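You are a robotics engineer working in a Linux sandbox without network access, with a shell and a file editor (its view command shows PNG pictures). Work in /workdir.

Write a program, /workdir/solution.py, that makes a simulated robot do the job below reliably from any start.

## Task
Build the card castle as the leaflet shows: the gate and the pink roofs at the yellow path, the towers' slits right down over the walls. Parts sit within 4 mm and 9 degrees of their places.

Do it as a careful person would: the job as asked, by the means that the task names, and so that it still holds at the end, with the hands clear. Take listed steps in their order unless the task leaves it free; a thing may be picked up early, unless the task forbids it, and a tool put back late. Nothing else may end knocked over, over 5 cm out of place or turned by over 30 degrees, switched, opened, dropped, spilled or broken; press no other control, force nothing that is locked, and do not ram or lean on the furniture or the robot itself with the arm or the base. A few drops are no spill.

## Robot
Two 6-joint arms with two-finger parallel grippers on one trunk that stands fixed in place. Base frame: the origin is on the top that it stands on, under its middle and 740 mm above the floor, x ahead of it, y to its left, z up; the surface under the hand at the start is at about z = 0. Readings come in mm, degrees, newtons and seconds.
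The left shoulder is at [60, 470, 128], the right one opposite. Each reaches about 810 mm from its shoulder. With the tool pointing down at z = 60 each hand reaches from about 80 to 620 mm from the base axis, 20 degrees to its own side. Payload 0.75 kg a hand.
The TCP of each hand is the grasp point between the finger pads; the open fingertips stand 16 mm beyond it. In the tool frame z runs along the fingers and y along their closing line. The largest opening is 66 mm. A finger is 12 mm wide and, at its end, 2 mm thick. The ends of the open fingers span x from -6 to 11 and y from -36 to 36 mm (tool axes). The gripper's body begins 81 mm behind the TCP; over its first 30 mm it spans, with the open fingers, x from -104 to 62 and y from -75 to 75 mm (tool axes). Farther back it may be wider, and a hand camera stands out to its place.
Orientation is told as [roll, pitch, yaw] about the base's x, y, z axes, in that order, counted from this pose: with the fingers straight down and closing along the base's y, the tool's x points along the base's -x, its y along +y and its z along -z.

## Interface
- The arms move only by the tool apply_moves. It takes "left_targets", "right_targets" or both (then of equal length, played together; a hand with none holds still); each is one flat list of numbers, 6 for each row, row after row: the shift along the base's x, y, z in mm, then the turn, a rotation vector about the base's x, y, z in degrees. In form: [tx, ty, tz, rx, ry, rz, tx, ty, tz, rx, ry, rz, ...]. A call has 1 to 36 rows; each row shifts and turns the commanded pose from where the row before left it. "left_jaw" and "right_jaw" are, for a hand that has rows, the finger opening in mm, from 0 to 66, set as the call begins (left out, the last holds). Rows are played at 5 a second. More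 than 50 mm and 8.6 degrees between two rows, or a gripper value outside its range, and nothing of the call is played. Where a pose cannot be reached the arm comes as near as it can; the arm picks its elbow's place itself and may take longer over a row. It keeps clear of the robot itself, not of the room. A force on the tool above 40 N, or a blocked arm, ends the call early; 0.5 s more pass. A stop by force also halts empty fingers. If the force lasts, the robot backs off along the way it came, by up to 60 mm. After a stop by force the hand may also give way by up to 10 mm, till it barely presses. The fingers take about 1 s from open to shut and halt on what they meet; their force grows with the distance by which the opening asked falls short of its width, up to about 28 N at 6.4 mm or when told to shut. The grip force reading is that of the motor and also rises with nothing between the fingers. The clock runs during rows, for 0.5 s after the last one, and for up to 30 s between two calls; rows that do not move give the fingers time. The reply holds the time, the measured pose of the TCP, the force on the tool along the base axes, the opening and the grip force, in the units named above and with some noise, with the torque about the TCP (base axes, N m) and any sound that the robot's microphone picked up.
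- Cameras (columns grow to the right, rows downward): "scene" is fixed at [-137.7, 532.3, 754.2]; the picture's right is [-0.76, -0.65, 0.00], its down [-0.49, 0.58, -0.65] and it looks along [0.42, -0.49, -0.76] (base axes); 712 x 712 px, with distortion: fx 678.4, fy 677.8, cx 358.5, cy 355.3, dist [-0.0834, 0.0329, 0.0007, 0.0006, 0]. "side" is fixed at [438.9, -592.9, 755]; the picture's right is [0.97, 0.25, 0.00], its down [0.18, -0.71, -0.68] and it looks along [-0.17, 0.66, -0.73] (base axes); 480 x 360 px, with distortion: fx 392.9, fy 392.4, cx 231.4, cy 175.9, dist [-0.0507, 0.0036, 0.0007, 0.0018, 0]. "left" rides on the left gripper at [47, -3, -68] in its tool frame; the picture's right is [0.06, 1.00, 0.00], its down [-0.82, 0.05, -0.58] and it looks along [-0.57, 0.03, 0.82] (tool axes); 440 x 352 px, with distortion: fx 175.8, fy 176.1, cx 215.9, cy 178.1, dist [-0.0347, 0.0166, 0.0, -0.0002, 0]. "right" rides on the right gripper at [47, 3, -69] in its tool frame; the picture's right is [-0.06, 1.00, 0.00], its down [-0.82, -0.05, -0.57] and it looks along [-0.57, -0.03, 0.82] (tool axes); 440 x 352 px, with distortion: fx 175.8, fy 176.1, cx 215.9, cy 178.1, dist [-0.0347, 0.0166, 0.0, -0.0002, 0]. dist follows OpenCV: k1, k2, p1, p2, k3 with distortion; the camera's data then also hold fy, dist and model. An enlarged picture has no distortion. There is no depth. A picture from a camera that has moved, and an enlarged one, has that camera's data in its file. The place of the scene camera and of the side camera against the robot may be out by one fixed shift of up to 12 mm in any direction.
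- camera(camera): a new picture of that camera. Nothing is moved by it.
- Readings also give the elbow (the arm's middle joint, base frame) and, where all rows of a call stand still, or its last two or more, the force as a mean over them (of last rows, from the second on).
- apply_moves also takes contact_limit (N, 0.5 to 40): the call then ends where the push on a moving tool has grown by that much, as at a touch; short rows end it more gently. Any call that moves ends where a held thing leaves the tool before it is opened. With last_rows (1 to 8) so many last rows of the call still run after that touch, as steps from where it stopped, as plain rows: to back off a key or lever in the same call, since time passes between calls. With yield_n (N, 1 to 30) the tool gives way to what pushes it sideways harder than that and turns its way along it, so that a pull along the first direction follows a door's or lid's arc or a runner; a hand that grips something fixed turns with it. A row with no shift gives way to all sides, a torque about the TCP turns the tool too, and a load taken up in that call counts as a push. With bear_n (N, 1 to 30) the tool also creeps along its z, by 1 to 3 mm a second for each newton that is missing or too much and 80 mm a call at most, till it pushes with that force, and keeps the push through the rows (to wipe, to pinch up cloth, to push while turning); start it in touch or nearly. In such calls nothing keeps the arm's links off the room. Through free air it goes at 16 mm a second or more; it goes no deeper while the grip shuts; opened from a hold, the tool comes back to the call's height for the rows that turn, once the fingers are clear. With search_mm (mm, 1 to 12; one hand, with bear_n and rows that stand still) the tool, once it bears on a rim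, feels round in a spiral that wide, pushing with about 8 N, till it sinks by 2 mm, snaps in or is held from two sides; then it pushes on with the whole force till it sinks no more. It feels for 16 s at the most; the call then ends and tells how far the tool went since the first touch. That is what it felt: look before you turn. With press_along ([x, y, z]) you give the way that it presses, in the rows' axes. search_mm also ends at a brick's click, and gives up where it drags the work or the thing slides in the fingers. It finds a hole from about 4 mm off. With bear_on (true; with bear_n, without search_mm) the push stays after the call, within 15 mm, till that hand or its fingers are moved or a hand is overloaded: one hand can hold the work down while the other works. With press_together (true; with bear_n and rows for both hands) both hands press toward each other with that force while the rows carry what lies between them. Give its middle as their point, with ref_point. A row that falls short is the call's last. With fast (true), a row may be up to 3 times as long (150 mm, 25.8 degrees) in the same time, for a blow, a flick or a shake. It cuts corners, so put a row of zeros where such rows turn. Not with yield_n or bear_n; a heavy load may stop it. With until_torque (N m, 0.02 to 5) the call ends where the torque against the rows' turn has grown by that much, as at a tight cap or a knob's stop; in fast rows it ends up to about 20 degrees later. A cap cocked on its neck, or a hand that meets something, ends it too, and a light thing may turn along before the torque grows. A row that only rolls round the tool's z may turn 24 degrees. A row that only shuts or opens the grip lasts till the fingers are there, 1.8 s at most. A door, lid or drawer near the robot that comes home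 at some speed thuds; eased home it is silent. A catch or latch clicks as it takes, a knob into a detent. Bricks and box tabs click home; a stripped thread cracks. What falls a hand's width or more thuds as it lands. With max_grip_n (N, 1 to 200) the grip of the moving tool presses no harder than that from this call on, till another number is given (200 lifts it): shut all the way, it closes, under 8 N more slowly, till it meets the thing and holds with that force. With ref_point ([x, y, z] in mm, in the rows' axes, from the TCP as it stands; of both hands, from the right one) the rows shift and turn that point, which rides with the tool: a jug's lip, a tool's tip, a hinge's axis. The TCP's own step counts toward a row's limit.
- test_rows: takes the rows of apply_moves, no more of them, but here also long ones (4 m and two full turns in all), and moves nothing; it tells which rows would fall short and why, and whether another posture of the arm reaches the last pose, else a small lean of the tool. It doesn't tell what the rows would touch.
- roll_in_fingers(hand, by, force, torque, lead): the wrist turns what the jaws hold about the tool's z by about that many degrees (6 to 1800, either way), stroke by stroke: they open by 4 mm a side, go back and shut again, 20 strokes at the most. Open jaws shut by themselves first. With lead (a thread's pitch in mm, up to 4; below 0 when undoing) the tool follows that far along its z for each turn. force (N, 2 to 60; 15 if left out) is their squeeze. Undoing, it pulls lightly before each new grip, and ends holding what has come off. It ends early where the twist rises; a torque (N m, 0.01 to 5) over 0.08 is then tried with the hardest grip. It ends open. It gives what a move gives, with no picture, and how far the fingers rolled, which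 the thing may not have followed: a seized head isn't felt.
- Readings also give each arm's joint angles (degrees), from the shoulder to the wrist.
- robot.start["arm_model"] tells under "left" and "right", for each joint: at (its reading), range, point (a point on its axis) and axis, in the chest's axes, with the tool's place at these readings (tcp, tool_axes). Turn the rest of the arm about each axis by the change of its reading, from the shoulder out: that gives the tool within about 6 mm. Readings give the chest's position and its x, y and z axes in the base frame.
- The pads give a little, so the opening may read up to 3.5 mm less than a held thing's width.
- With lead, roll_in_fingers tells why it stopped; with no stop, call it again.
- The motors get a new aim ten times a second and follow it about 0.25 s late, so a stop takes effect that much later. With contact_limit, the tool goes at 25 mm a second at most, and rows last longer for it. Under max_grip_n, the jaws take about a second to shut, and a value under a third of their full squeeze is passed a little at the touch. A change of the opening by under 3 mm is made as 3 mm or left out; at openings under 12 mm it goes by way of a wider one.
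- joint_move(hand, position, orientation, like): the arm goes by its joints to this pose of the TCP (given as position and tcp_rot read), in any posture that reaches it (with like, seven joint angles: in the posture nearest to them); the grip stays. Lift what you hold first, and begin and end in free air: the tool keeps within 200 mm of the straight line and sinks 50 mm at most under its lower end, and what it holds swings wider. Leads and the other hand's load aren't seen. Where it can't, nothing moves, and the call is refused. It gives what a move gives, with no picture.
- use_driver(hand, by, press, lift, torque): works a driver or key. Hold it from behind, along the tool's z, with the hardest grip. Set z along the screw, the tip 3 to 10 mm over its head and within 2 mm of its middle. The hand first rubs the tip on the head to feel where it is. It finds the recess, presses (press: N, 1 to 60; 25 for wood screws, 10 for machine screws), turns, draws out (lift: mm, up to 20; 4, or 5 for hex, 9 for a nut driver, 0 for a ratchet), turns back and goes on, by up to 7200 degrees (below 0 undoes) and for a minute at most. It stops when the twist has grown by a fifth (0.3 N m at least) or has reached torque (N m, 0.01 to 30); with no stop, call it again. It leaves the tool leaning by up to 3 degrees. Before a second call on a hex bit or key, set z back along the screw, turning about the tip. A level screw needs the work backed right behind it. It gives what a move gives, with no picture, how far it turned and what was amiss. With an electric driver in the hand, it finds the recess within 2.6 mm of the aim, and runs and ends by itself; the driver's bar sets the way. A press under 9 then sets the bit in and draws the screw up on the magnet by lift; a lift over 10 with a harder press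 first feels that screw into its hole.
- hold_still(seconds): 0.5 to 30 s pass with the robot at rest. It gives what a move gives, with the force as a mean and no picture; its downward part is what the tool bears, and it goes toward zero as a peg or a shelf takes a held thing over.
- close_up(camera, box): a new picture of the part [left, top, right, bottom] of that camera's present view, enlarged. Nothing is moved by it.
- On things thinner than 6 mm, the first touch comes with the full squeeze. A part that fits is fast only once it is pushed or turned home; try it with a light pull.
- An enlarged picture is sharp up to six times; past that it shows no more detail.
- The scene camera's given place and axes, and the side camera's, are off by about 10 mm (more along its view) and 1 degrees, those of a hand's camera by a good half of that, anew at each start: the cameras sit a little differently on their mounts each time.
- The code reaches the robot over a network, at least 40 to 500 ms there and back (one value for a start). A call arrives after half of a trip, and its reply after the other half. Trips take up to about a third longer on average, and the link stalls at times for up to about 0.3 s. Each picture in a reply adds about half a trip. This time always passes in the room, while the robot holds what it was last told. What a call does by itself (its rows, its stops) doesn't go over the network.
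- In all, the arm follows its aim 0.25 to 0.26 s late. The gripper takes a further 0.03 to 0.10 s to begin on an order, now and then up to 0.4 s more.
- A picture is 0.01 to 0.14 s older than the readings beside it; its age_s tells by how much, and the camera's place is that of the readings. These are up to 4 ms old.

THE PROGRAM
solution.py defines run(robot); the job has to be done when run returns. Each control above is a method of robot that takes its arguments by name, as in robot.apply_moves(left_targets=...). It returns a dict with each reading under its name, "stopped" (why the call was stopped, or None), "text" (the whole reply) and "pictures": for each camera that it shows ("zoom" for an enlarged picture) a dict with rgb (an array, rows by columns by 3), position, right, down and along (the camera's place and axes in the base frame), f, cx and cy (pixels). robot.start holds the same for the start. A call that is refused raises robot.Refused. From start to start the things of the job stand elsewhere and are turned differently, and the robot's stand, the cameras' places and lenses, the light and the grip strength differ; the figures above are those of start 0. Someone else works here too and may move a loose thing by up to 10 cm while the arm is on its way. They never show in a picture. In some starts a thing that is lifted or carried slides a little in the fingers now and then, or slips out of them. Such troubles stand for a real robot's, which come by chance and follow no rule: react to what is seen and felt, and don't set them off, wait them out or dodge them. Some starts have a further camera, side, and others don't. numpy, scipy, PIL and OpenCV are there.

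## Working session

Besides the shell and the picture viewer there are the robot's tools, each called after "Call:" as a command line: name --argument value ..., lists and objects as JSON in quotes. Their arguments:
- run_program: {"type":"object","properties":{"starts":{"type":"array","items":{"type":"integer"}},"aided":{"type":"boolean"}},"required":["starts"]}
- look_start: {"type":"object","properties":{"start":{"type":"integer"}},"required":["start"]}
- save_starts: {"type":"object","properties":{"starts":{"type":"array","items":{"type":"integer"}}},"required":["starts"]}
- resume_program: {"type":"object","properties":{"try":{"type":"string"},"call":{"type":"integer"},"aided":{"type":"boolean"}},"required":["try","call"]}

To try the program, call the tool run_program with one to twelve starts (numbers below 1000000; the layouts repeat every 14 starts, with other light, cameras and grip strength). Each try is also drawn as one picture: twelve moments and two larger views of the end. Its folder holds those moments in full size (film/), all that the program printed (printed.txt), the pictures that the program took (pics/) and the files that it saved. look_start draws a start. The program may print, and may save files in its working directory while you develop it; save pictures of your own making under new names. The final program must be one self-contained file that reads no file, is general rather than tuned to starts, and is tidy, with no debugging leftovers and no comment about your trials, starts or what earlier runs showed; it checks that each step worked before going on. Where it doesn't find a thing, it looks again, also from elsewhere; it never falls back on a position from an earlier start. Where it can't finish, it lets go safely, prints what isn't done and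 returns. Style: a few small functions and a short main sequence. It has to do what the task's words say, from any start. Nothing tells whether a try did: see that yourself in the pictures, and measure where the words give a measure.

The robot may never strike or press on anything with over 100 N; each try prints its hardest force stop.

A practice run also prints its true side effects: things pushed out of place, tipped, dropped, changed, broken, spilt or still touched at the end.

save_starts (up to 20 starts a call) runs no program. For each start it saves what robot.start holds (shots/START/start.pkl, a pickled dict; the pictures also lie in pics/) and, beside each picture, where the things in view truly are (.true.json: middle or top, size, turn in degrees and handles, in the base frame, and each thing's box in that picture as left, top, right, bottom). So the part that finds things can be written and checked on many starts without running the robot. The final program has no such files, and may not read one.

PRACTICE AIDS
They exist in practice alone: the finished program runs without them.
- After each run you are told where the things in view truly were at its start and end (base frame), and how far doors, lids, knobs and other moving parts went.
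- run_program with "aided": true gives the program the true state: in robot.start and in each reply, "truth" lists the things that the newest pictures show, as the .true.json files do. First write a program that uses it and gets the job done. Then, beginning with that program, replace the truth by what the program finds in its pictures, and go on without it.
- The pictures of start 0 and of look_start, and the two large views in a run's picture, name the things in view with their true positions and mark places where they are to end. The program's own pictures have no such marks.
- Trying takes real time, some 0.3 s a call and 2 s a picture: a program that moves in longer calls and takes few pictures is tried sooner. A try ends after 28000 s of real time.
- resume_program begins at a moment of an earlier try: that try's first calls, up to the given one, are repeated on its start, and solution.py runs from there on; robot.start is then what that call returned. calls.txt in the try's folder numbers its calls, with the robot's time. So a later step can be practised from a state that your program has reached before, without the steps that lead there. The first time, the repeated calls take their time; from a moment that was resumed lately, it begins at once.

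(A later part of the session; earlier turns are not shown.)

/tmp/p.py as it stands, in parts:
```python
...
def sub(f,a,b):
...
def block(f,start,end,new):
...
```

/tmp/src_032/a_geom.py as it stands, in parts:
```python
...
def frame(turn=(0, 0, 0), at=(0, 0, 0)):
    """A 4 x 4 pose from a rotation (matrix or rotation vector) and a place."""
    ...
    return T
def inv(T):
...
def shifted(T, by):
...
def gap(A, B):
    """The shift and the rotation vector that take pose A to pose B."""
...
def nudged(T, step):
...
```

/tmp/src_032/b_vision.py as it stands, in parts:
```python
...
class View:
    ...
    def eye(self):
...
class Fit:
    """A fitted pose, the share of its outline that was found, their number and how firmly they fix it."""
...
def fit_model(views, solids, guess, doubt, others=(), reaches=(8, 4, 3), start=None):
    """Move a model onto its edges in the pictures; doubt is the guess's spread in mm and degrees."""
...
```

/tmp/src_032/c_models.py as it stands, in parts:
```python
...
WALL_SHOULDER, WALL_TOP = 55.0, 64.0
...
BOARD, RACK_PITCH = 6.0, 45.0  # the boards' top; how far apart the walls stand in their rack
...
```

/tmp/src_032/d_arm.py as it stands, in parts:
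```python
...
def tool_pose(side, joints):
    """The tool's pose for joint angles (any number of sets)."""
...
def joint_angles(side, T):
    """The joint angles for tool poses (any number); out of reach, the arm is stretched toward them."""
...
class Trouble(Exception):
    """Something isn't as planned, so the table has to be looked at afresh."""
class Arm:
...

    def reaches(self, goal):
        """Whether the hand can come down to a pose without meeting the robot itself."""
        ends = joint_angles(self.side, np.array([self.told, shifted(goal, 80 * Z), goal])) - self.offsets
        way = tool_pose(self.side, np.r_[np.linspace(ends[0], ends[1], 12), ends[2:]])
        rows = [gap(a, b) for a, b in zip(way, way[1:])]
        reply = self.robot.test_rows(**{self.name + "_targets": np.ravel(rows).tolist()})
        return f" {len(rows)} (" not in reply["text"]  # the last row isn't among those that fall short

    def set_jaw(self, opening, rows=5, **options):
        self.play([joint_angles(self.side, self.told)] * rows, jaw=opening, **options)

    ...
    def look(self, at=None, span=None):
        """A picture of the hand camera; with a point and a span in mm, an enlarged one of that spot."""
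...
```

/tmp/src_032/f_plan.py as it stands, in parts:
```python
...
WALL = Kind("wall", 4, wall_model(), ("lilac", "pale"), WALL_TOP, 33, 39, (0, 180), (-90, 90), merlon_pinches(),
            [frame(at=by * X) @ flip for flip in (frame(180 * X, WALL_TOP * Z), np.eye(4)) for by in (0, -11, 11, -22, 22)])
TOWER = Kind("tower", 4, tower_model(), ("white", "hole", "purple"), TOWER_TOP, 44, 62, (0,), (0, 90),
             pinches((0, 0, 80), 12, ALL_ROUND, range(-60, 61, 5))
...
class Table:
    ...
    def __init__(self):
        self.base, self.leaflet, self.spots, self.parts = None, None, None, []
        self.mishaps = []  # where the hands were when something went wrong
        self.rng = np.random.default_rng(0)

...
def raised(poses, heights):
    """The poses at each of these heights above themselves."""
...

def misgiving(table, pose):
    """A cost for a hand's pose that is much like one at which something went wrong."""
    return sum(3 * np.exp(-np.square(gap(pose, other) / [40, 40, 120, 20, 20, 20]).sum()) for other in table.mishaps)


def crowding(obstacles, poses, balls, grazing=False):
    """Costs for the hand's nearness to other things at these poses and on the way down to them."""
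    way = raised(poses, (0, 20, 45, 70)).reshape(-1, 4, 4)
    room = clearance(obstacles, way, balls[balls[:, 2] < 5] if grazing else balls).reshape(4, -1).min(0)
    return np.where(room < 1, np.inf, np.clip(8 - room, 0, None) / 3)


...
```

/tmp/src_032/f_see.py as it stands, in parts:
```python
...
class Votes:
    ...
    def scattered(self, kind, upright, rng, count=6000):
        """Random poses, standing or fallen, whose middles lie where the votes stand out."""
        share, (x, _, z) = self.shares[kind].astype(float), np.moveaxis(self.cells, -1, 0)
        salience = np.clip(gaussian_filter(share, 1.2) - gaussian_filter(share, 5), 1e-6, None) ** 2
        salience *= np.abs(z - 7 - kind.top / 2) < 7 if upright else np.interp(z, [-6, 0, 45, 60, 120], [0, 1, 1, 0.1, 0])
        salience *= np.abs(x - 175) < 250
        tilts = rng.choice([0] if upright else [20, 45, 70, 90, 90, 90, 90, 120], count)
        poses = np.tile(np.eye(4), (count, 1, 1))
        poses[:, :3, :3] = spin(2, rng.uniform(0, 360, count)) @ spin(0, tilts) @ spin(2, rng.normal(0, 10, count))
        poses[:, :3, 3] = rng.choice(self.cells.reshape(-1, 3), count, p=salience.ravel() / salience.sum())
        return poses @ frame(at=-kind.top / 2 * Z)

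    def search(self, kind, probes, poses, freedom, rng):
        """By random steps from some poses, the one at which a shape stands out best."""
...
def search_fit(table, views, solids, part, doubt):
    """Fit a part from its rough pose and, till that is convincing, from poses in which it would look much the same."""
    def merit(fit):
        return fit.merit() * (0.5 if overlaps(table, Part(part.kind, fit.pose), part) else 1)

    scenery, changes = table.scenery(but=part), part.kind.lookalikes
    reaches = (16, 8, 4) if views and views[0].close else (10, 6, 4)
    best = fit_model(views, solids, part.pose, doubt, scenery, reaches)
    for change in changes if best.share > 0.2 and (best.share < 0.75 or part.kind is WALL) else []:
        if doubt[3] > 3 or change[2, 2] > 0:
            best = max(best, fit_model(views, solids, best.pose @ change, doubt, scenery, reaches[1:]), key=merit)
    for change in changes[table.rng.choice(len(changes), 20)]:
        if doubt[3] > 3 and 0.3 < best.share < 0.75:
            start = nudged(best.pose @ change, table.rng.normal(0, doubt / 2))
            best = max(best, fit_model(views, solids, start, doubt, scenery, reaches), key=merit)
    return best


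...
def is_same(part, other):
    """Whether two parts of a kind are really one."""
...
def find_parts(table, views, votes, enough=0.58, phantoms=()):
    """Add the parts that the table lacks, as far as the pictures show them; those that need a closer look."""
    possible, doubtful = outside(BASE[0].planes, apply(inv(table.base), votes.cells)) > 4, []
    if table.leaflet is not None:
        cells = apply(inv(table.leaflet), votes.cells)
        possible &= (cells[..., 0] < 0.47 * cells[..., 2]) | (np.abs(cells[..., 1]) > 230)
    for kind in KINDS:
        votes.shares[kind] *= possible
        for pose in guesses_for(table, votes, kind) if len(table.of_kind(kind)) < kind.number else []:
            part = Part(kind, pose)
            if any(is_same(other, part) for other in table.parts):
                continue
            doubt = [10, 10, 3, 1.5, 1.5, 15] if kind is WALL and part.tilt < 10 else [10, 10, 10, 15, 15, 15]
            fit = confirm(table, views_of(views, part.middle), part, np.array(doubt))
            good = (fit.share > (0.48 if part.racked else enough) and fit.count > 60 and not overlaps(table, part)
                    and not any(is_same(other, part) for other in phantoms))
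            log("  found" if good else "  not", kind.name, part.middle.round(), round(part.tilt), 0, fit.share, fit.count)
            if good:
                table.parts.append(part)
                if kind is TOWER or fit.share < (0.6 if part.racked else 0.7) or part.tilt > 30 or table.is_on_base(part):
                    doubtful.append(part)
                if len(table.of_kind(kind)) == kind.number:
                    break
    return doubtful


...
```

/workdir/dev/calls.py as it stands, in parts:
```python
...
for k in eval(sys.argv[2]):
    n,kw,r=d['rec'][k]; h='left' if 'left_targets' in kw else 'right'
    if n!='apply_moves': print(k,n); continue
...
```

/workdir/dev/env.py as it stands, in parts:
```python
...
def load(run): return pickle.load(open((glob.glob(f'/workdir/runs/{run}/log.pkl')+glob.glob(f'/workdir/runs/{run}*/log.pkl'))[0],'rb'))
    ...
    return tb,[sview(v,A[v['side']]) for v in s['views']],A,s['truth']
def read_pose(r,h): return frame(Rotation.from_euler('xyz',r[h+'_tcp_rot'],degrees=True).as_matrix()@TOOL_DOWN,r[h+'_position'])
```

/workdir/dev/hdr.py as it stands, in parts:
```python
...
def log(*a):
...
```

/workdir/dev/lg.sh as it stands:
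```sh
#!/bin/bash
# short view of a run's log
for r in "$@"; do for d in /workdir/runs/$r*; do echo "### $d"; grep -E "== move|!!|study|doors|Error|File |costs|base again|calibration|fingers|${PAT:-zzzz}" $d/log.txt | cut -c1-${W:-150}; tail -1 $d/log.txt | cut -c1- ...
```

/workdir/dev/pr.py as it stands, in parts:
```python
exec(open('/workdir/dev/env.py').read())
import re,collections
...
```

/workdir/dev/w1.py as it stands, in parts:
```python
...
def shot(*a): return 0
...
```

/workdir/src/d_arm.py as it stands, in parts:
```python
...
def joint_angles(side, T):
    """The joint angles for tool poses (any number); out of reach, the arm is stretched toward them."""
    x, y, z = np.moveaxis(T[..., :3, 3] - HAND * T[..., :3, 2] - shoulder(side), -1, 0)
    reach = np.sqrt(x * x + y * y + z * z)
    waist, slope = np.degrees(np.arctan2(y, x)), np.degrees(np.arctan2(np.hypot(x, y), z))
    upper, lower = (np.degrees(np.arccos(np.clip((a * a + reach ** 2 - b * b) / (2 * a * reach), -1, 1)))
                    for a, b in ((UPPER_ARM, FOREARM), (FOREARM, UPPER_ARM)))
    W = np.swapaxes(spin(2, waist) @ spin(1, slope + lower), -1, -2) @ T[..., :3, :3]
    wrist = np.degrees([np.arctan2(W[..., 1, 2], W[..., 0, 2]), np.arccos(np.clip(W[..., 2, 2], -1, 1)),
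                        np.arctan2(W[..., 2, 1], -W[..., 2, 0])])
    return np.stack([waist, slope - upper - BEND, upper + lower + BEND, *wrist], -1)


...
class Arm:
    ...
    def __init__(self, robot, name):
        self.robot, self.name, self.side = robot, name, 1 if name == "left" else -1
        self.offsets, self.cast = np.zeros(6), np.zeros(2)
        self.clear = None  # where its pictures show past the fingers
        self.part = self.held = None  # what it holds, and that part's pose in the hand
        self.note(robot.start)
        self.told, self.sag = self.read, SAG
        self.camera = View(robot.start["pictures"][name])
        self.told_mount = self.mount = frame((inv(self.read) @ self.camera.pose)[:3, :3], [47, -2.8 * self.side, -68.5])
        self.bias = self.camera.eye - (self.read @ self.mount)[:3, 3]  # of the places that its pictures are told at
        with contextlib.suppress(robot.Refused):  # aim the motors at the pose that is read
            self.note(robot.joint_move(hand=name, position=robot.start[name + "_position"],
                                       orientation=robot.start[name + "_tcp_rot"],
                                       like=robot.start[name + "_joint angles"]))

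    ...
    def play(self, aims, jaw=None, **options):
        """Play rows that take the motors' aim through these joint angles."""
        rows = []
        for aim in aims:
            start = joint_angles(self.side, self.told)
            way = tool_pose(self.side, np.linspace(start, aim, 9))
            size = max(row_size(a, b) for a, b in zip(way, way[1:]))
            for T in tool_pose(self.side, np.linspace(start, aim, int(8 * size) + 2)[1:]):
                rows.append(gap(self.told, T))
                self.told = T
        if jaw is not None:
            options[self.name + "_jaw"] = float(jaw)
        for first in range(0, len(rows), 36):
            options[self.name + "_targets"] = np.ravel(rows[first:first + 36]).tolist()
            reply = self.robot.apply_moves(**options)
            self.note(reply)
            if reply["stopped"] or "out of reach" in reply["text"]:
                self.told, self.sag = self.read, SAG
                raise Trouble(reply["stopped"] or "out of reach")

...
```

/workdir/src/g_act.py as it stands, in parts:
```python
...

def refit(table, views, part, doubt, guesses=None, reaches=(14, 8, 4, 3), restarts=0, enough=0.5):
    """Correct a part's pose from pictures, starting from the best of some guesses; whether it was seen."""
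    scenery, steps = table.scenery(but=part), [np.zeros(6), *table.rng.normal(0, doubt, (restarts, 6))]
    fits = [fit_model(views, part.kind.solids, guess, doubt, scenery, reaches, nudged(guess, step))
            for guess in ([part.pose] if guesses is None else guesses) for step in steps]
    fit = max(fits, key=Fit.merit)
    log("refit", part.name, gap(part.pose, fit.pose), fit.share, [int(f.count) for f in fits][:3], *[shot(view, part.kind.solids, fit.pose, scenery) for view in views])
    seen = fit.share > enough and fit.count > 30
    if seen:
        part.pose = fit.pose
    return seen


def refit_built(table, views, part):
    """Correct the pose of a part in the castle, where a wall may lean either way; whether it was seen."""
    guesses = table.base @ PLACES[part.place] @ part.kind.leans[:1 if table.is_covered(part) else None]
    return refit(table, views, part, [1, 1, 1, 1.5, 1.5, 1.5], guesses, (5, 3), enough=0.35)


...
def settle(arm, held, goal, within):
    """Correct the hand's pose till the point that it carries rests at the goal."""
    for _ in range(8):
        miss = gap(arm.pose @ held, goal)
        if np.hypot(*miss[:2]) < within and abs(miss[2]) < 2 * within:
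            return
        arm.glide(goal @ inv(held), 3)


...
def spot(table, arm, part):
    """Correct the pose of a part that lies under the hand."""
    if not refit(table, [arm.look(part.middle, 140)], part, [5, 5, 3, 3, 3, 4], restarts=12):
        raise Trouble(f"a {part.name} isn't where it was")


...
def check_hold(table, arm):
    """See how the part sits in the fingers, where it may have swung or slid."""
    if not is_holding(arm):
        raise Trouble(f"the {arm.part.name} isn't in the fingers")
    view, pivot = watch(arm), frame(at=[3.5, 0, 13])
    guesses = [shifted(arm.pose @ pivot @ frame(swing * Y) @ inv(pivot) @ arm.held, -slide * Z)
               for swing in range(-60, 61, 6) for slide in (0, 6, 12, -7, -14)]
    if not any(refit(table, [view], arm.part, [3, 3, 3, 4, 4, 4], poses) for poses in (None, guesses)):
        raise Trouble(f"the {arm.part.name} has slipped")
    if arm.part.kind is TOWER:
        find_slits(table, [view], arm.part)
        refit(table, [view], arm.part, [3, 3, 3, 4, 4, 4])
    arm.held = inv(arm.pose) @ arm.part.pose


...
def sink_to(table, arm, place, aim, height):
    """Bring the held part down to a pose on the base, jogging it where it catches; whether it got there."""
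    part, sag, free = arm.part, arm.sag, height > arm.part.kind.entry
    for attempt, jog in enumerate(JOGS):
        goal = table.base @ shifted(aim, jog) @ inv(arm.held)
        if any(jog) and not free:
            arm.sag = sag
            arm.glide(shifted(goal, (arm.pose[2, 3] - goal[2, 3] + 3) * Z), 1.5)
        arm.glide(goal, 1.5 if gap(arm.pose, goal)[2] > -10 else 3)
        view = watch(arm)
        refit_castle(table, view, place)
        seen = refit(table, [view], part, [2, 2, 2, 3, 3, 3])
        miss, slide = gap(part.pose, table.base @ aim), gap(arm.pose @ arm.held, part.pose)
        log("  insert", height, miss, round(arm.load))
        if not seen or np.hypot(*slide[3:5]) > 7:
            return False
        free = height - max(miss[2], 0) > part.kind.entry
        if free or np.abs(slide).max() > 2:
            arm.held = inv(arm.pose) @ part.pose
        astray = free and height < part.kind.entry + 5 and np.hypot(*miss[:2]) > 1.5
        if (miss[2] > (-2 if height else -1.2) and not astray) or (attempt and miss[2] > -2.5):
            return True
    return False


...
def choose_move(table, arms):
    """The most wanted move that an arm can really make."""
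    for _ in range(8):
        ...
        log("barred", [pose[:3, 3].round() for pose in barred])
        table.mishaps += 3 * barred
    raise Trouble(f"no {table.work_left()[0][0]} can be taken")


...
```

```bash
cd /workdir; python3 - <<'E'
exec(open('/tmp/p.py').read())
f='src/f_plan.py'
block(f,'def misgiving(','def crowding(','''def misgiving(table, pose):
    """A cost for a hand's pose that is much like one at which something went wrong, or one that the arm refused."""
    if any(np.linalg.norm(gap(pose, other)) < 8 for other in table.refused):
        return np.inf
    return sum(3 * np.exp(-np.square(gap(pose, other) / [40, 40, 120, 20, 20, 20]).sum())
               for other in table.mishaps + 2 * table.refused)


''')
sub(f,'''        self.mishaps = []  # where the hands were when something went wrong
''','''        self.mishaps, self.refused = [], []  # poses of a hand at which something went wrong, or that it can't reach
''')
f='src/g_act.py'
sub(f,'table.mishaps += 3 * barred','table.refused += barred')
sub(f,'''    for _ in range(8):
        move = next''','''    for _ in range(12):
        move = next''')
E
PAT="found|  not |known.* 0\.[0-5]" W=140 dev/lg.sh 032_start7 | sed -n '5,200p' | grep -v costs | sed -n '/TROUBLE/,$p' | head -70
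```

```text
  340 !! TROUBLE a wall isn't where it was 245
  374 base again [-0.12  1.24 -0.83  0.19 -0.05 -0.02] 0.86
  374 known blue roof [165. 226.  41.] [-0.24 -0.18 -0.67 -0.35  0.76  0.06] 0.86
  374 known pink roof [172. 325.  39.] [ 0.07  0.17  0.17  0.27 -0.49 -0.01] 0.89
  375 known wall [ 149. -201.   50.] [ 0.38 -0.28 -0.25 -0.01 -0.83 -0.12] 0.76
  375 known tower [  30. -136.   54.] [ 0.    0.27 -0.44  0.73 -0.17  0.81] 0.71
  375 known tower [ 37. 231.  54.] [ 0.29  0.6  -0.31  0.3  -0.32 -0.18] 0.76
  376 known tower [  94. -332.   48.] [ 0.28 -0.75 -0.8   0.14  0.11  0.41] 0.8
  376 known tower [-48. 273.  23.] [ 0.74 -0.11  0.4  -0.48  0.16 -0.24] 0.85
  389 study wall [ 149. -202.   50.] [-2.41 -0.64 -0.24  1.19  3.21 -0.49] 0.31 #105 #106 #107
  400   not wall [207.  84.  44.] 0 0 0.34 115
  402   not wall [206.  86.  44.] 4 0 0.29 108
  404   not wall [206.  79.  41.] 4 0 0.33 117
  404   not wall [205.  89.  44.] 9 0 0.34 91
  405   not wall [190.  80.  41.] 9 0 0.29 82
  407   not wall [ 148. -202.   39.] 0 0 0.78 415
  410   not wall [ 148. -202.   39.] 0 0 0.76 469
  412   not wall [ 109. -365.   36.] 0 0 0.12 2
  413   not wall [ 148. -202.   39.] 0 0 0.76 472
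  414   not wall [ 141. -197.   42.] 2 0 0.18 126
  415   not wall [309. 212.  36.] 0 0 0.12 20
  417   not wall [409. -49.  42.] 0 0 0.0 0
  428   not wall [ 148. -201.   45.] 10 0 0.31 231
  430   not wall [ 151. -200.   26.] 37 0 0.06 40
  433   not wall [ 156. -203.   50.] 61 0 0.05 34
  435   not wall [ 132. -200.   28.] 81 0 0.17 118
  438   not wall [ 145. -218.   41.] 13 0 0.23 159
  448   not wall [162.  34.  18.] 84 0 0.36 125
  450   not wall [419. -71.  70.] 53 0 0.0 1
  455   not wall [169.  35.  21.] 76 0 0.2 74
  456   not wall [ 418. -106.   57.] 54 0 0.01 2
  458   not wall [419.  -2.  20.] 131 0 0.01 1
  460   not wall [415. -68. 101.] 42 0 0.0 1
  465   not wall [ -66. -433.   67.] 131 0 0.67 60
  466   not wall [109.  43.  41.] 6 0 0.54 13
  472   not wall [114.  43.  56.] 161 0 0.37 39
  472   not wall [96. 43. 34.] 30 0 0.15 9
  474   not wall [92. 23. 26.] 44 0 0.35 46
  474   not wall [120.  42.  45.] 19 0 0.34 31
  475   not wall [130.  39.  41.] 36 0 0.16 10
  475   not wall [134.  40.  34.] 54 0 0.11 4
  476   not wall [145.  42.  31.] 67 0 0.19 7
  483   not wall [250.  15.  48.] 2 0 0.64 109
  483   not wall [260.  11.  38.] 28 0 0.08 16
  484   not wall [263.  11.  28.] 47 0 0.11 26
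  484   not wall [267.  11.  25.] 57 0 0.05 14
  485   not wall [248.  17.  46.] 10 0 0.19 22
  485   not wall [240.  16.  41.] 25 0 0.15 21
  486   not wall [232.  18.  36.] 37 0 0.15 25
  487   not wall [225.  20.  26.] 60 0 0.23 22
  494   not wall [173. -34.  46.] 9 0 0.78 175
  503   not wall [171. -35.  53.] 12 0 0.6 142
  503   not wall [170. -53.  35.] 48 0 0.08 26
  504   not wall [168. -64.  32.] 64 0 0.07 27
  506   not wall [195. -38.  43.] 10 0 0.29 38
  509   not wall [165. -42.  48.] 166 0 0.34 56
  510   not wall [178. -17.  34.] 35 0 0.07 6
  510   not wall [180. -14.  24.] 54 0 0.16 9
  510 !! TROUBLE not all parts are seen 303
  550 base again [ 0.04  1.48 -0.97  0.27 -0.05 -0.1 ] 0.86
  550 known blue roof [165. 226.  41.] [-0.32 -0.18 -0.52 -0.5   0.72  0.04] 0.84
  550 known blue roof [277. 319.  39.] [-0.23 -0.08 -0.72  0.48  1.09 -0.02] 0.83
  550 known pink roof [292. 230.  39.] [ 0.04 -0.16 -0.17  0.39 -0.12 -0.07] 0.79
  550 known pink roof [172. 325.  39.] [ 0.36  0.26  0.53  0.03 -0.29 -0.04] 0.93
  551 known tower [  30. -136.   54.] [ 0.18 -0.18  0.75 -0.24 -0.07 -0.09] 0.8
  551 known tower [ 37. 231.  54.] [ 0.06  0.87 -0.28  0.07 -0.46 -0.01] 0.8
  551 known tower [  94. -332.   48.] [ 0.07 -0.53 -0.47 -0.38 -0.05 -0.04] 0.81
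  551 known tower [-48. 273.  23.] [ 0.42  0.44 -0.11 -0.22  0.    0.26] 0.85
  562   not wall [196.  87.  44.] 0 0 0.31 126
  564   not wall [195.  89.  44.] 5 0 0.32 114
```

```bash
cd /workdir; for s in 2 7; do grep -B9 "TROUBLE out of" runs/032_start$s/log.txt | cut -c1-140; done; python3 - <<'E'
exec(open('/workdir/dev/env.py').read())
for run in ('032_start2','032_start7'):
  d=load(run)
  for k,(n,kw,r) in enumerate(d['rec']):
    if n=='apply_moves' and 'out of reach' in r['text']:
        h='left' if 'left_targets' in kw else 'right'
        print(run,k,h,len(kw[h+'_targets'])//6,r[h+'_position'],r[h+'_joint angles'],r['text'][:300].replace('\n',' | '))
E
```

```text
  748 costs [(([  31., -321.]), [(2.1)])]
  748 barred [([  35., -319.,   31.])]
  749 costs [(([  31., -321.]), [(9.9)])]
  750 barred [([  34., -318.,   31.])]
  751 costs [(([  31., -321.]), [(11.3)])]
  751 barred [([  40., -316.,   27.])]
  752 costs [(([  31., -321.]), [(15.7)])]
  753 == move blue roof [  31. -321.   39.] 11 [231.  39. 100.] right 15.67 -45.0 591
  756 refit blue roof [-0.23 -0.88 -0.07 -1.28 -0.44  0.18] 0.89 [135, 135, 135] #416
  756 !! TROUBLE out of reach 594
  845 refit wall [ 0.05 -0.03  0.01  0.   -0.06  0.1 ] 0.64 [70] #345 #346
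  845    built wall 2 [ 0.11  0.01  0.03  0.11  0.03 -0.08] ([128.0, 40.0, 44.0], 79.0, 0)
  845 refit wall [ 0.24 -0.18  0.27 -0.16  0.48 -0.47] 0.83 [118] #347 #348
  845    built wall 1 [-0.09 -0.31  0.27  0.31 -0.19 -0.49] ([205.0, 92.0, 44.0], -11.0, 0)
  845 refit gate [ 0.11 -0.26 -0.27 -0.65  0.53 -0.13] 0.57 [37] #349 #350
  845    built gate 0 [ 0.07 -0.19 -0.06  0.2   0.24 -0.18] ([256.0, 16.0, 44.0], 79.0, 0)
  854 == move tower [-48. 273.  23.] None [311. 464.  22.] left 28.51 -135.0 601
  856 refit tower [ 0.65  2.46 -0.26 -6.29  0.68  0.07] 0.78 [172, 213, 153] #351
  859 refit tower [-0.45 -0.03  0.38 -0.51 -0.04 -0.13] 0.68 [163, 96, 161] #352
  860 !! TROUBLE out of reach 610
032_start2 593 right 6 [40.6, -325.7, 76.6] [74.5, -1.0, 0.0, 136.3, 16.6, 88.2, -157.8] time: 816.3 | left_position: [317.1, 273.7, 294.8] | left_tcp_rot: [-0.6, -31.7, -117.4] | left_force: [0.1, -0.2, 0.4] | left_moment: [-0.01, -0.02, -0.02] | left_gripper_width: 65.9 | left_grip_force: 0.1 | left_joint angles: [18.7, -6.3, 0.0, 90.2, 31.8, 100.4, -94.2] | left_elbow: [85.0, 461.9, 432.9] | right_pos
032_start7 609 left 3 [-20.0, 272.6, 41.1] [69.6, -6.8, 0.0, 155.0, 57.2, 58.7, -167.0] time: 931.2 | left_position: [-20.0, 272.6, 41.1] | left_tcp_rot: [23.8, -41.6, 157.3] | left_force: [0.3, -3.1, -3.1] | left_moment: [0.0, -0.13, 0.02] | left_gripper_width: 63.0 | left_grip_force: 0.0 | left_joint angles: [69.6, -6.8, 0.0, 155.0, 57.2, 58.7, -167.0] | left_elbow: [68.1, 448.0, 433.0] | left hand ou
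```

```bash
cd /workdir; python3 - <<'E'
exec(open('/workdir/dev/env.py').read())
import re,collections
for run in ('032_start2','032_start7'):
  d=load(run)
  for k,(n,kw,r) in enumerate(d['rec']):
    if n=='apply_moves' and 'out of reach' in r['text']:
        print(run,k,[l for l in r['text'].split('\n') if 'reach' in l])
O=pickle.load(open('runs/033_start11/probe.pkl','rb'))
print(collections.Counter(re.sub(r'\(.*','',o[3]) for o in O))
E
sed -n '/^ *2[0-9][0-9] == move wall/,/^ *340/p' runs/032_start7/log.txt | tail -4 | cut -c1-150; grep "found wall\|not wall\|study wall" runs/032_start7/log.txt | head -8; grep -A12 "TROUBLE out of" runs/032_start7/log.txt | cut -c1-140 | tail -5;  W=140 dev/lg.sh 032_start7 | tail -22 | grep -v costs
```

```text
032_start2 593 ["right hand out of reach, approached as far as the arm can: row 2 (row 2: the arm would meet the robot's body; short by 4.0 mm and 0.0 degrees)"]
032_start7 609 ["left hand out of reach, approached as far as the arm can: row 1 (row 1: the arm would meet the robot's body; short by 3.0 mm and 1.0 degrees)"]
Counter({'right hand would fall short: row 12 ': 197, 'right hand would fall short: row 9, 10, 11, 12 ': 187, 'every row is in reach': 176, 'right hand would fall short: row 11, 12 ': 149, 'right hand would fall short: row 10, 11, 12 ': 145, 'right hand would fall short: row 8, 9, 10, 11, 12 ': 17, 'right hand would fall short: row 6, 7, 8, 9, 10, 11, 12 ': 16, 'right hand would fall short: row 5, 6, 7, 8, 9, 10, 11, 12 ': 12, 'right hand would fall short: row 7, 8, 9, 10, 11, 12 ': 1})
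  336    built gate 0 [ 0.45 -0.46 -0.01  0.28  0.4   0.13] ([256.0, 17.0, 44.0], 79.0, 0)
  337 costs [(([ 149., -201.]), [(4.2)])]
  337 == move wall [ 149. -201.   50.] 1 [198.  90.  12.] right 4.18 -30.0 243
  340 refit wall [ 3.42 -1.94 -2.02  1.71  0.91 -0.84] 0.39 [71, 71, 103] #95
  145   found wall [ 149. -201.   50.] 1 0 0.71 157
  149   found wall [ 283. -202.   42.] 0 0 0.82 216
  152   found wall [ 238. -201.   41.] 1 0 0.57 157
  153   not wall [ 317. -204.   41.] 1 0 0.15 47
  156   found wall [ 193. -202.   45.] 0 0 0.86 170
  185 study wall [ 238. -202.   40.] [-0.03 -0.94 -1.31  0.21  0.43  0.16] 0.92 #0 #1 #2
  389 study wall [ 149. -202.   50.] [-2.41 -0.64 -0.24  1.19  3.21 -0.49] 0.31 #105 #106 #107
  400   not wall [207.  84.  44.] 0 0 0.34 115
  864 refit tower [-0.04 -0.03 -0.    0.09  0.   -0.02] 0.72 [217] #360 #361
  864    built tower 4 [ 0.3  -0.24  0.08  0.07  0.26  0.1 ] ([244.0, -48.0, 60.0], 79.0, 0)
  864 refit wall [ 0.06 -0.01  0.01 -0.03 -0.08 -0.06] 0.83 [143] #362 #363
  864    built wall 3 [ 0.23  0.13  0.6  -0.2   0.06  0.02] ([179.0, -36.0, 44.0], -11.0, 0)
  864 refit wall [ 0.05  0.03 -0.06 -0.    0.06 -0.08] 0.65 [71] #364 #365
  798 == move tower [  30. -136.   54.] 5 [262.  77.  12.] right 2.19 -50.0 541
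  854 == move tower [-48. 273.  23.] None [311. 464.  22.] left 28.51 -135.0 601
  860 !! TROUBLE out of reach 610
  892 base again [-0.15  1.69 -0.63  0.1  -0.15  0.03] 0.89
  900 study tower [-48. 276.  23.] [-0.36  0.1  -0.41  0.27  0.17  0.13] 0.77 #370 #371 #372
  910 == move tower [-48. 276.  23.] None [267. 471.  22.] left 31.09 -135.0 670
  934 study tower [248. 428.  20.] [-5.01  2.52 -0.58  0.83  0.51  0.73] 0.16 #379 #380 #381
  934 !! TROUBLE the tower didn't stay where it was put 700
  963 base again [-0.05  1.17 -0.3   0.12 -0.17  0.11] 0.88
  991 study tower [242. 430.  21.] [ 0.77 -0.35  0.05  0.14  0.15 -0.71] 0.84 #399 #400 #401
  991 == move tower [242. 430.  21.] 7 [109. -25.  13.] left 3.41 -55.0 761
 1039 == move blue roof [277. 319.  39.] 10 [135. 103.  99.] left 0.26 -30.0 823
 1064 == move blue roof [165. 226.  41.] 11 [110. -25. 100.] left 1.41 -40.0 861
 1090 == move pink roof [292. 230.  39.] 9 [262.  78.  98.] left 0.01 -20.0 898
 1121 == move pink roof [172. 325.  39.] 8 [238. -50. 100.] left 0.13 -30.0 939
 1147    built gate 0 [ 0.07 -0.23 -0.05  0.28  0.21 -0.06] ([256.0, 16.0, 44.0], 79.0, 0)
```

```bash
cd /workdir; sed -n '/^ *63[0-9] offset/,/^ *800/p' runs/032_start1/log.txt | grep -v "built\|refit wall\|refit gate" | cut -c1-130 | sed -n '13,90p'
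```

```text
  641   insert 58 [-0.77 -0.84  0.15 -0.38 -0.02  0.19] 1
  643 base [ 0.28 -0.1  -0.12 -0.01  0.01  0.  ] 0.95 84 #293
  643 refit tower [ 0.02  0.04  0.01 -0.02 -0.04 -0.09] 0.88 [132] #294
  643   insert 54 [ 0.82 -0.33  1.05  0.01  0.4   0.07] 1
  645 base [-0.16  0.25  0.08 -0.01  0.   -0.03] 0.99 89 #295
  645 refit tower [ 0.01  0.07  0.01 -0.   -0.03 -0.13] 0.88 [131] #296
  645   insert 51 [-0.52  0.43  0.34 -0.06  0.36  0.19] 3
  648 base [-0.15 -0.03 -0.01 -0.01 -0.01 -0.02] 0.94 85 #297
  648 refit tower [ 0.02  0.06  0.01 -0.01 -0.04 -0.12] 0.88 [128] #298
  648   insert 48 [-0.11  1.53  0.97  0.32 -0.25  0.08] 1
  652 base [ 0.17 -0.   -0.07 -0.01  0.    0.04] 0.96 85 #299
  652 refit tower [ 0.15 -0.77  0.21 -0.32 -0.   -0.02] 0.89 [131] #300
  652   insert 44 [ 0.35 -1.36 -2.34 -0.2  -0.27  0.44] 4
  654 base [ 0.04 -0.02  0.09  0.    0.01 -0.08] 0.96 86 #301
  654 refit tower [-0.14  0.09  0.54  0.16  0.11 -0.38] 0.88 [134] #302
  654   insert 44 [ 0.21 -1.04 -1.93 -0.56 -0.39  0.37] 2
  657 base [-0.08  0.02  0.   -0.01 -0.    0.03] 0.94 79 #303
  657 refit tower [-0.58  0.5  -1.06  0.85  0.4  -1.4 ] 0.55 [86] #304
  657   insert 40 [-0.25 -1.32  0.18 -1.25  0.05  1.4 ] 6
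  660 base [-0.13  0.01  0.05 -0.01 -0.02  0.01] 0.95 76 #305
  660 refit tower [-0.49  0.39 -0.27  0.79  0.24 -1.19] 0.54 [78] #306
  660   insert 35 [-0.33  0.19  2.82 -0.55  0.06  0.94] 2
  662 base [ 0.23 -0.1  -0.03 -0.01 -0.01  0.05] 0.81 43 #307
  663 refit tower [-0.37  0.29 -0.3   0.7   0.12 -1.13] 0.51 [72] #308
  663   insert 27 [-0.79 -0.1   1.17 -0.55  0.03  1.53] 2
  665 base [ 0.12 -0.02 -0.04 -0.    0.   -0.03] 0.92 24 #309
  666 refit tower [-0.2   0.26 -0.31  0.67 -0.04 -1.13] 0.46 [64] #310
  666   insert 18 [-0.07  0.3   0.23 -0.23  0.25  0.28] 2
  671 refit tower [-0.91  1.09 -0.57  0.26  0.83 -3.22] 0.61 [94] #311
  671 slits 106.78 24.1 0 1 -1
  672 refit tower [0.18 0.49 0.1  0.56 0.04 1.06] 0.66 [93] #312
  678 base [ 0.66 -0.1  -0.11  0.   -0.    0.09] 0.96 53 #313
  679 base [-0.7  -0.12 -0.32  0.01 -0.06 -0.06] 0.97 68 #314
  682 refit tower [-0.29  0.59  0.22  1.26  0.29  1.03] 0.74 [105] #317
  682 slits 108.09 23.52 119 1 0
  683 refit tower [0.   0.05 0.02 0.02 0.   2.56] 0.76 [107] #318
  684 base [ 0.06  0.79  0.27  0.01  0.01 -0.09] 0.95 18 #319
  684 offset [ 0.01 -0.63  0.  ]
  686 base [ 0.01  0.66  0.24  0.01  0.03 -0.1 ] 0.92 79 #320
  686 refit tower [-0.11  0.11  0.04  0.24 -0.04  1.14] 0.77 [112] #321
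  686   insert 72 [-1.    0.84  2.12 -0.17  0.44 -0.95] 2
  688 base [-0.17  0.21 -0.02 -0.    0.03  0.  ] 0.93 81 #322
  688 refit tower [-0.13  0.12  0.04  0.11  0.04  0.56] 0.75 [109] #323
  688   insert 67 [ 0.28 -0.4   0.62  0.   -0.19 -0.24] 2
  691 base [ 0.17 -0.14 -0.09 -0.    0.01 -0.01] 0.96 85 #324
  691 refit tower [-0.05  0.06  0.    0.06  0.02  0.27] 0.76 [110] #325
  691   insert 62 [-0.37 -1.2  -0.5  -0.37  0.06 -0.13] 2
  693 base [-0.16  0.11  0.07  0.    0.01 -0.03] 0.97 86 #326
  693 refit tower [-0.07  0.15  0.03  0.13  0.01  0.27] 0.74 [108] #327
  693   insert 58 [-0.72 -0.04  0.67 -0.02 -0.01  0.12] 2
  694 base [ 0.11 -0.16 -0.09 -0.01  0.    0.01] 0.96 91 #328
  694 refit tower [-0.07  0.17  0.03  0.15  0.04  0.18] 0.76 [110] #329
  694   insert 54 [-0.19  0.21 -0.18 -0.1   0.14 -0.07] 2
  696 base [-0.07 -0.08 -0.04 -0.01 -0.   -0.03] 0.99 89 #330
  696 refit tower [-0.07  0.15  0.03  0.12  0.02  0.25] 0.74 [108] #331
  696   insert 51 [ 0.46 -0.08 -0.25 -0.14 -0.01 -0.33] 3
  698 base [-0.04  0.42  0.05 -0.01  0.01  0.03] 0.97 92 #332
  698 refit tower [-0.07  0.09  0.01  0.07 -0.    0.42] 0.71 [102] #333
  698   insert 48 [ 0.07 -0.12 -0.09 -0.4   0.2  -0.25] 2
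  699 base [ 0.22 -0.1  -0.09  0.01  0.01  0.05] 0.97 84 #334
  699 refit tower [-0.06  0.22  0.04  0.15 -0.    0.24] 0.77 [108] #335
  699   insert 44 [ 0.15 -0.19 -0.52 -0.16 -0.02  0.12] 1
  701 base [ 0.06  0.05  0.04  0.   -0.   -0.01] 0.93 80 #336
  701 refit tower [-0.08  0.18  0.04  0.18  0.03  0.36] 0.71 [104] #337
  701   insert 40 [ 0.24 -0.98  0.7  -0.43  0.04 -0.68] 2
  703 base [-0.14 -0.09 -0.12 -0.    0.01  0.06] 0.91 72 #338
  703 refit tower [-0.08  0.21  0.04  0.19  0.01  0.43] 0.7 [96] #339
  703   insert 35 [ 0.18 -1.   -0.15 -0.11  0.02 -0.28] 2
  705 base [-0.04  0.07  0.05 -0.01 -0.01  0.04] 0.9 61 #340
  705 refit tower [-0.06  0.2   0.04  0.18  0.03  0.23] 0.65 [83] #341
  705   insert 27 [ 0.42  0.01  1.08 -0.2  -0.06 -0.17] 2
  707 base [ 0.24  0.36  0.03  0.   -0.02  0.18] 0.91 41 #342
  708 refit tower [-0.05  0.25  0.05  0.2  -0.01  0.21] 0.66 [77] #343
  708   insert 18 [ 0.53 -0.62 -0.28 -0.36 -0.07  0.2 ] 4
  710 base [-0.12 -0.01 -0.07  0.01 -0.    0.08] 0.81 22 #344
  710 refit tower [-0.01  0.19  0.02  0.17 -0.02  0.2 ] 0.7 [76] #345
  710   insert 10 [ 0.87  0.55  1.18  0.02  0.   -0.1 ] 2
  712 base [ 0.23 -0.   -0.06  0.    0.    0.03] 0.91 20 #346
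```

```bash
cd /workdir; python3 - <<'E'
import re,glob,numpy as np
S={}
for f in glob.glob('runs/032*/log.txt'):
    L=open(f).read().split('\n')
    for a,b in zip(L,L[1:]):
        if 'gripped' in a and 'refit' in b: S.setdefault('grip '+b.split()[2],[]).append(float(re.search(r'\] ([\d.]+) \[',b)[1]))
        if 'refit' in a and 'insert' in b: S.setdefault('ins '+a.split()[2],[]).append(float(re.search(r'\] ([\d.]+) \[',a)[1]))
        if 'refit' in a and 'gripped' in b: S.setdefault('spot '+a.split()[2],[]).append(float(re.search(r'\] ([\d.]+) \[',a)[1]))
        if 'refit' in a and 'built' in b: S.setdefault('built '+a.split()[2],[]).append(float(re.search(r'\] ([\d.]+) \[',a)[1]))
for k in sorted(S): print(k,len(S[k]),np.percentile(S[k],[0,2,10,25,50,90]).round(2))
E
sed -n '/^ *712 base/,/^ *730/p' runs/032_start1/log.txt | cut -c1-130 | head -14
```

```text
built blue 67 [0.55 0.65 0.7  0.76 0.82 0.87]
built gate 108 [0.46 0.48 0.53 0.57 0.66 0.76]
built pink 35 [0.66 0.67 0.69 0.72 0.74 0.8 ]
built tower 246 [0.36 0.55 0.66 0.71 0.75 0.83]
built wall 274 [0.18 0.58 0.72 0.81 0.85 0.92]
grip blue 15 [0.8  0.8  0.81 0.83 0.88 0.96]
grip gate 8 [0.84 0.84 0.84 0.84 0.85 0.88]
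grip pink 15 [0.61 0.67 0.82 0.84 0.88 0.99]
grip tower 37 [0.72 0.78 0.82 0.86 0.89 0.94]
grip wall 24 [0.71 0.79 0.92 0.94 0.96 0.99]
ins blue 111 [0.82 0.83 0.86 0.92 0.96 0.99]
ins gate 57 [0.74 0.75 0.78 0.82 0.85 0.92]
ins pink 110 [0.39 0.56 0.83 0.87 0.94 0.99]
ins tower 567 [0.33 0.7  0.79 0.85 0.89 0.96]
ins wall 177 [0.75 0.81 0.88 0.92 0.96 0.98]
spot blue 15 [0.77 0.78 0.82 0.84 0.86 0.91]
spot gate 8 [0.9  0.9  0.91 0.94 0.96 0.97]
spot pink 15 [0.6  0.63 0.71 0.74 0.81 0.88]
spot tower 37 [0.63 0.66 0.84 0.91 0.95 0.99]
spot wall 24 [0.88 0.89 0.93 0.95 0.97 0.98]
  712 base [ 0.23 -0.   -0.06  0.    0.    0.03] 0.91 20 #346
  712 refit tower [-0.    0.21  0.02  0.08 -0.13  0.4 ] 0.65 [70] #347
  712   insert 6 [ 0.19 -0.59 -0.59 -0.19  0.34 -0.6 ] 2
  714 base [ 0.29  0.04 -0.05  0.   -0.    0.03] 0.94 16 #348
  715 refit tower [-0.3   0.41 -0.26 -0.09 -0.2   0.54] 0.63 [66] #349
  715   insert 3 [-0.62 -1.55 -0.45 -0.43  0.49 -0.73] 3
  717 base [ 0.39 -0.02 -0.09  0.   -0.01  0.03] 1.0 7 #350
  717 refit tower [-0.29  0.36 -0.36 -0.28 -0.31  0.47] 0.62 [62] #351
  717   insert 0 [-0.32 -0.56  0.68  0.35  0.16 -0.27] 1
  722 base [-1.12 -2.24 -1.29 -0.32  0.22 -0.42] 0.83 211 #352
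  722 base [-0.06 -0.18 -0.16 -0.04  0.09 -0.03] 0.83 212 #353
  722 base [ 0.15  1.47  1.33  0.77 -0.31 -0.1 ] 0.81 194 #354
  722 refit tower [-0.23  0.02 -0.    0.07 -0.04 -0.02] 0.77 [248] #355 #356
  722    built tower 7 [0.29 0.   0.68 0.12 0.86 1.19] ([278.0, 53.0, 60.0], 179.0, 0)
```

```bash
cd /workdir; python3 - <<'E'
exec(open('/tmp/p.py').read())
f='src/g_act.py'
block(f,'def refit(','def refit_built(','''def refit(table, views, part, doubt, guesses=None, reaches=(14, 8, 4, 3), enough=0.5):
    """Correct a part's pose from pictures, trying guesses till a fit is convincing; whether it was seen."""
    scenery, fit = table.scenery(but=part), Fit(part.pose)
    for guess in [part.pose] if guesses is None else guesses:
        fit = max(fit, fit_model(views, part.kind.solids, guess, doubt, scenery, reaches), key=Fit.merit)
        if fit.share > 0.82:
            break
    log("refit", part.name, gap(part.pose, fit.pose), fit.share, [int(fit.count)], *[shot(view, part.kind.solids, fit.pose, scenery) for view in views])
    seen = fit.share > enough and fit.count > 30
    if seen:
        part.pose = fit.pose
    return seen


''')
sub(f,'''    if not refit(table, [arm.look(part.middle, 140)], part, [5, 5, 3, 3, 3, 4], restarts=12):
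''','''    doubt = np.array([5, 5, 4, 3, 3, 4])
    guesses = [nudged(part.pose, table.rng.normal(0, doubt * size)) for size in np.linspace(0, 1.6, 30)]
    if not refit(table, [arm.look(part.middle, 140)], part, doubt, guesses):
''')
block(f,'    guesses = [shifted(arm.pose @ pivot','        raise Trouble(f"the {arm.part.name} has slipped")','''    guesses = [shifted(arm.pose @ pivot @ frame(swing * Y) @ inv(pivot) @ arm.held, slide * Z)
               for swing in sorted(range(-60, 61, 6), key=abs) for slide in (0, 6, -6, 12, -12)]
    if not refit(table, [view], arm.part, [3, 3, 3, 4, 4, 4], guesses):
''')
sub(f,"seen = refit(table, [view], part, [2, 2, 2, 3, 3, 3])","seen = refit(table, [view], part, [2, 2, 2, 3, 3, 3], raised(part.pose, (0, 4, 8, -4, 12)))")
f='src/d_arm.py'
block(f,'    def reaches(','    def set_jaw(','''    def reaches(self, goal):
        """Whether the hand can come down to a pose without meeting the robot itself."""
        descent = joint_angles(self.side, np.array([shifted(goal, height * Z) for height in (70, 50, 30, 10, -2)]))
        approach = np.linspace(joint_angles(self.side, self.told), descent[0] - self.offsets, 12)
        way = tool_pose(self.side, np.r_[approach, descent[1:] - self.offsets])
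        rows = [gap(a, b) for a, b in zip(way, way[1:])]
        reply = self.robot.test_rows(**{self.name + "_targets": np.ravel(rows).tolist()})
        return not any(f" {row} (" in reply["text"] for row in range(12, 16))  # the last of those that fall short

''')
f='src/f_see.py'
sub(f,'''        return poses @ frame(at=-kind.top / 2 * Z)

    def search''','''        poses[:, 2, 3] = BOARD + 1 + kind.top / 2 if upright else poses[:, 2, 3]
        return poses @ frame(at=-kind.top / 2 * Z)

    def search''')
sub(f,'doubt = [10, 10, 3, 1.5, 1.5, 15] if','doubt = [10, 10, 1, 1.5, 1.5, 15] if')
sub(f,'and not any(is_same(other, part) for other in phantoms))','and not any(np.linalg.norm(gap(other.pose, part.pose)) < 7 for other in phantoms))')
f='src/f_plan.py'
sub(f,'''[frame(at=by * X) @ flip for flip in (frame(180 * X, WALL_TOP * Z), np.eye(4)) for by in (0, -11, 11, -22, 22)])''',
'''[frame(at=by * X) @ flip for flip in (frame(180 * X, WALL_TOP * Z), np.eye(4)) for by in (0, -11, 11, -22, 22)]
            + [frame(at=[along, 0, up]) for along in (0, -11, 11) for up in (-9, 9)])''')
f='src/f_see.py'
sub(f,'''        if doubt[3] > 3 or change[2, 2] > 0:
''','''        if doubt[3] > 3 or change[2, 3] == 0:
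''')
E
dev/mk.sh dev/x6.py; export OMP_NUM_THREADS=1 OPENBLAS_NUM_THREADS=1; time python3 dev/d2.py "[0,1,2,4,5,7,8,10,11,12,13,20]" | sed 's/<[^>]*> t[0-9]*\[[^]]*\]//g'
```

```text
1911 solution.py
0 votes 0 [ 1. -0.] w74[3,0] w59[4,0] w74[4,1] w80[4,0]    NOt48(-94,-74,47)  |c0.05/0.78[4] |g0.67/0.62[3] |c0.02/0.76[4] |c0.04/0.80[4] n=12 22s
1 votes 0 [-4. -0.] w67[1,1] w66[2,2] w73[1,0] w78[2,7]     |c0.04/0.82[1] |g0.72/0.77[1] |c0.05/0.83[1] |c0.07/0.82[2] n=12 16s
2 votes 0 [5. 3.] w62[2,1] w70[1,2] w62[2,3] w76[3,7]   NOt42(350,123,48)   |c0.03/0.75[1] |c0.07/0.80[1] |g0.72/0.76[1] |c0.06/0.77[2] n=12 28s
4 votes 0 [4. 2.] b87[10,18] w71[2,3] w72[2,2] w62[3,5] w81[7,8]     |c0.06/0.77[3] |c0.04/0.72[2] |g0.73/0.63[3] |c0.06/0.82[7] n=12 17s
5 votes 0 [1. 3.] w56[9,1] w52[2,1] w77[1,2] w76[1,1]     |c0.05/0.65[2] |g0.71/0.57[1] |c0.05/0.78[1] |c0.12/0.75[1] n=12 19s
7 votes 0 [-11.  -0.] w60[1,1] w53[1,1] w58[2,1] w72[2,1]    NOt46(-32,273,33) NOt46(-60,274,39)  |c0.08/0.70[1] |c0.04/0.68[8] |g0.61/0.60[2] |c0.05/0.65[8] n=12 16s
8 votes 0 [1. 2.] w65[2,3] w61[3,1] w67[4,1] w72[3,1]     |c0.05/0.77[2] |g0.71/0.72[2] |c0.06/0.86[3] |c0.12/0.65[3] n=12 12s
10 votes 0 [-4. -6.] w78[2,2] w84[2,2] w52[3,2] w75[4,5]     |c0.06/0.78[3] |c-0.08/0.82[4] |g0.71/0.60[2] |c0.05/0.78[3] n=12 22s
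11 votes 0 [-0. -1.] w77[1,1] w78[1,1] w68[1,2] w82[3,6]     |c0.04/0.84[1] |c0.04/0.86[1] |g0.72/0.73[2] |c0.06/0.87[3] n=12 13s
12 votes 0 [-2. -2.] w71[1,2] w78[1,1] w55[2,4] w75[3,7]     |c0.05/0.70[1] |c0.04/0.81[4] |g0.72/0.59[2] |c0.05/0.76[3] n=12 19s
13 votes 0 [ -1. -10.] w78[2,1] w86[2,1] w59[2,3] w81[4,7]     |c0.04/0.78[3] |c0.06/0.89[5] |g0.72/0.65[2] |c0.05/0.86[4] n=12 20s
20 votes 0 [-5.  4.] w84[3,1] w86[3,1] w62[3,2] w77[4,5]     |c0.04/0.83[3] |c-0.08/0.88[4] |g0.69/0.69[3] |c0.07/0.86[3] n=12 12s
real	2m5.293s
user	3m52.353s
sys	0m5.764s
```

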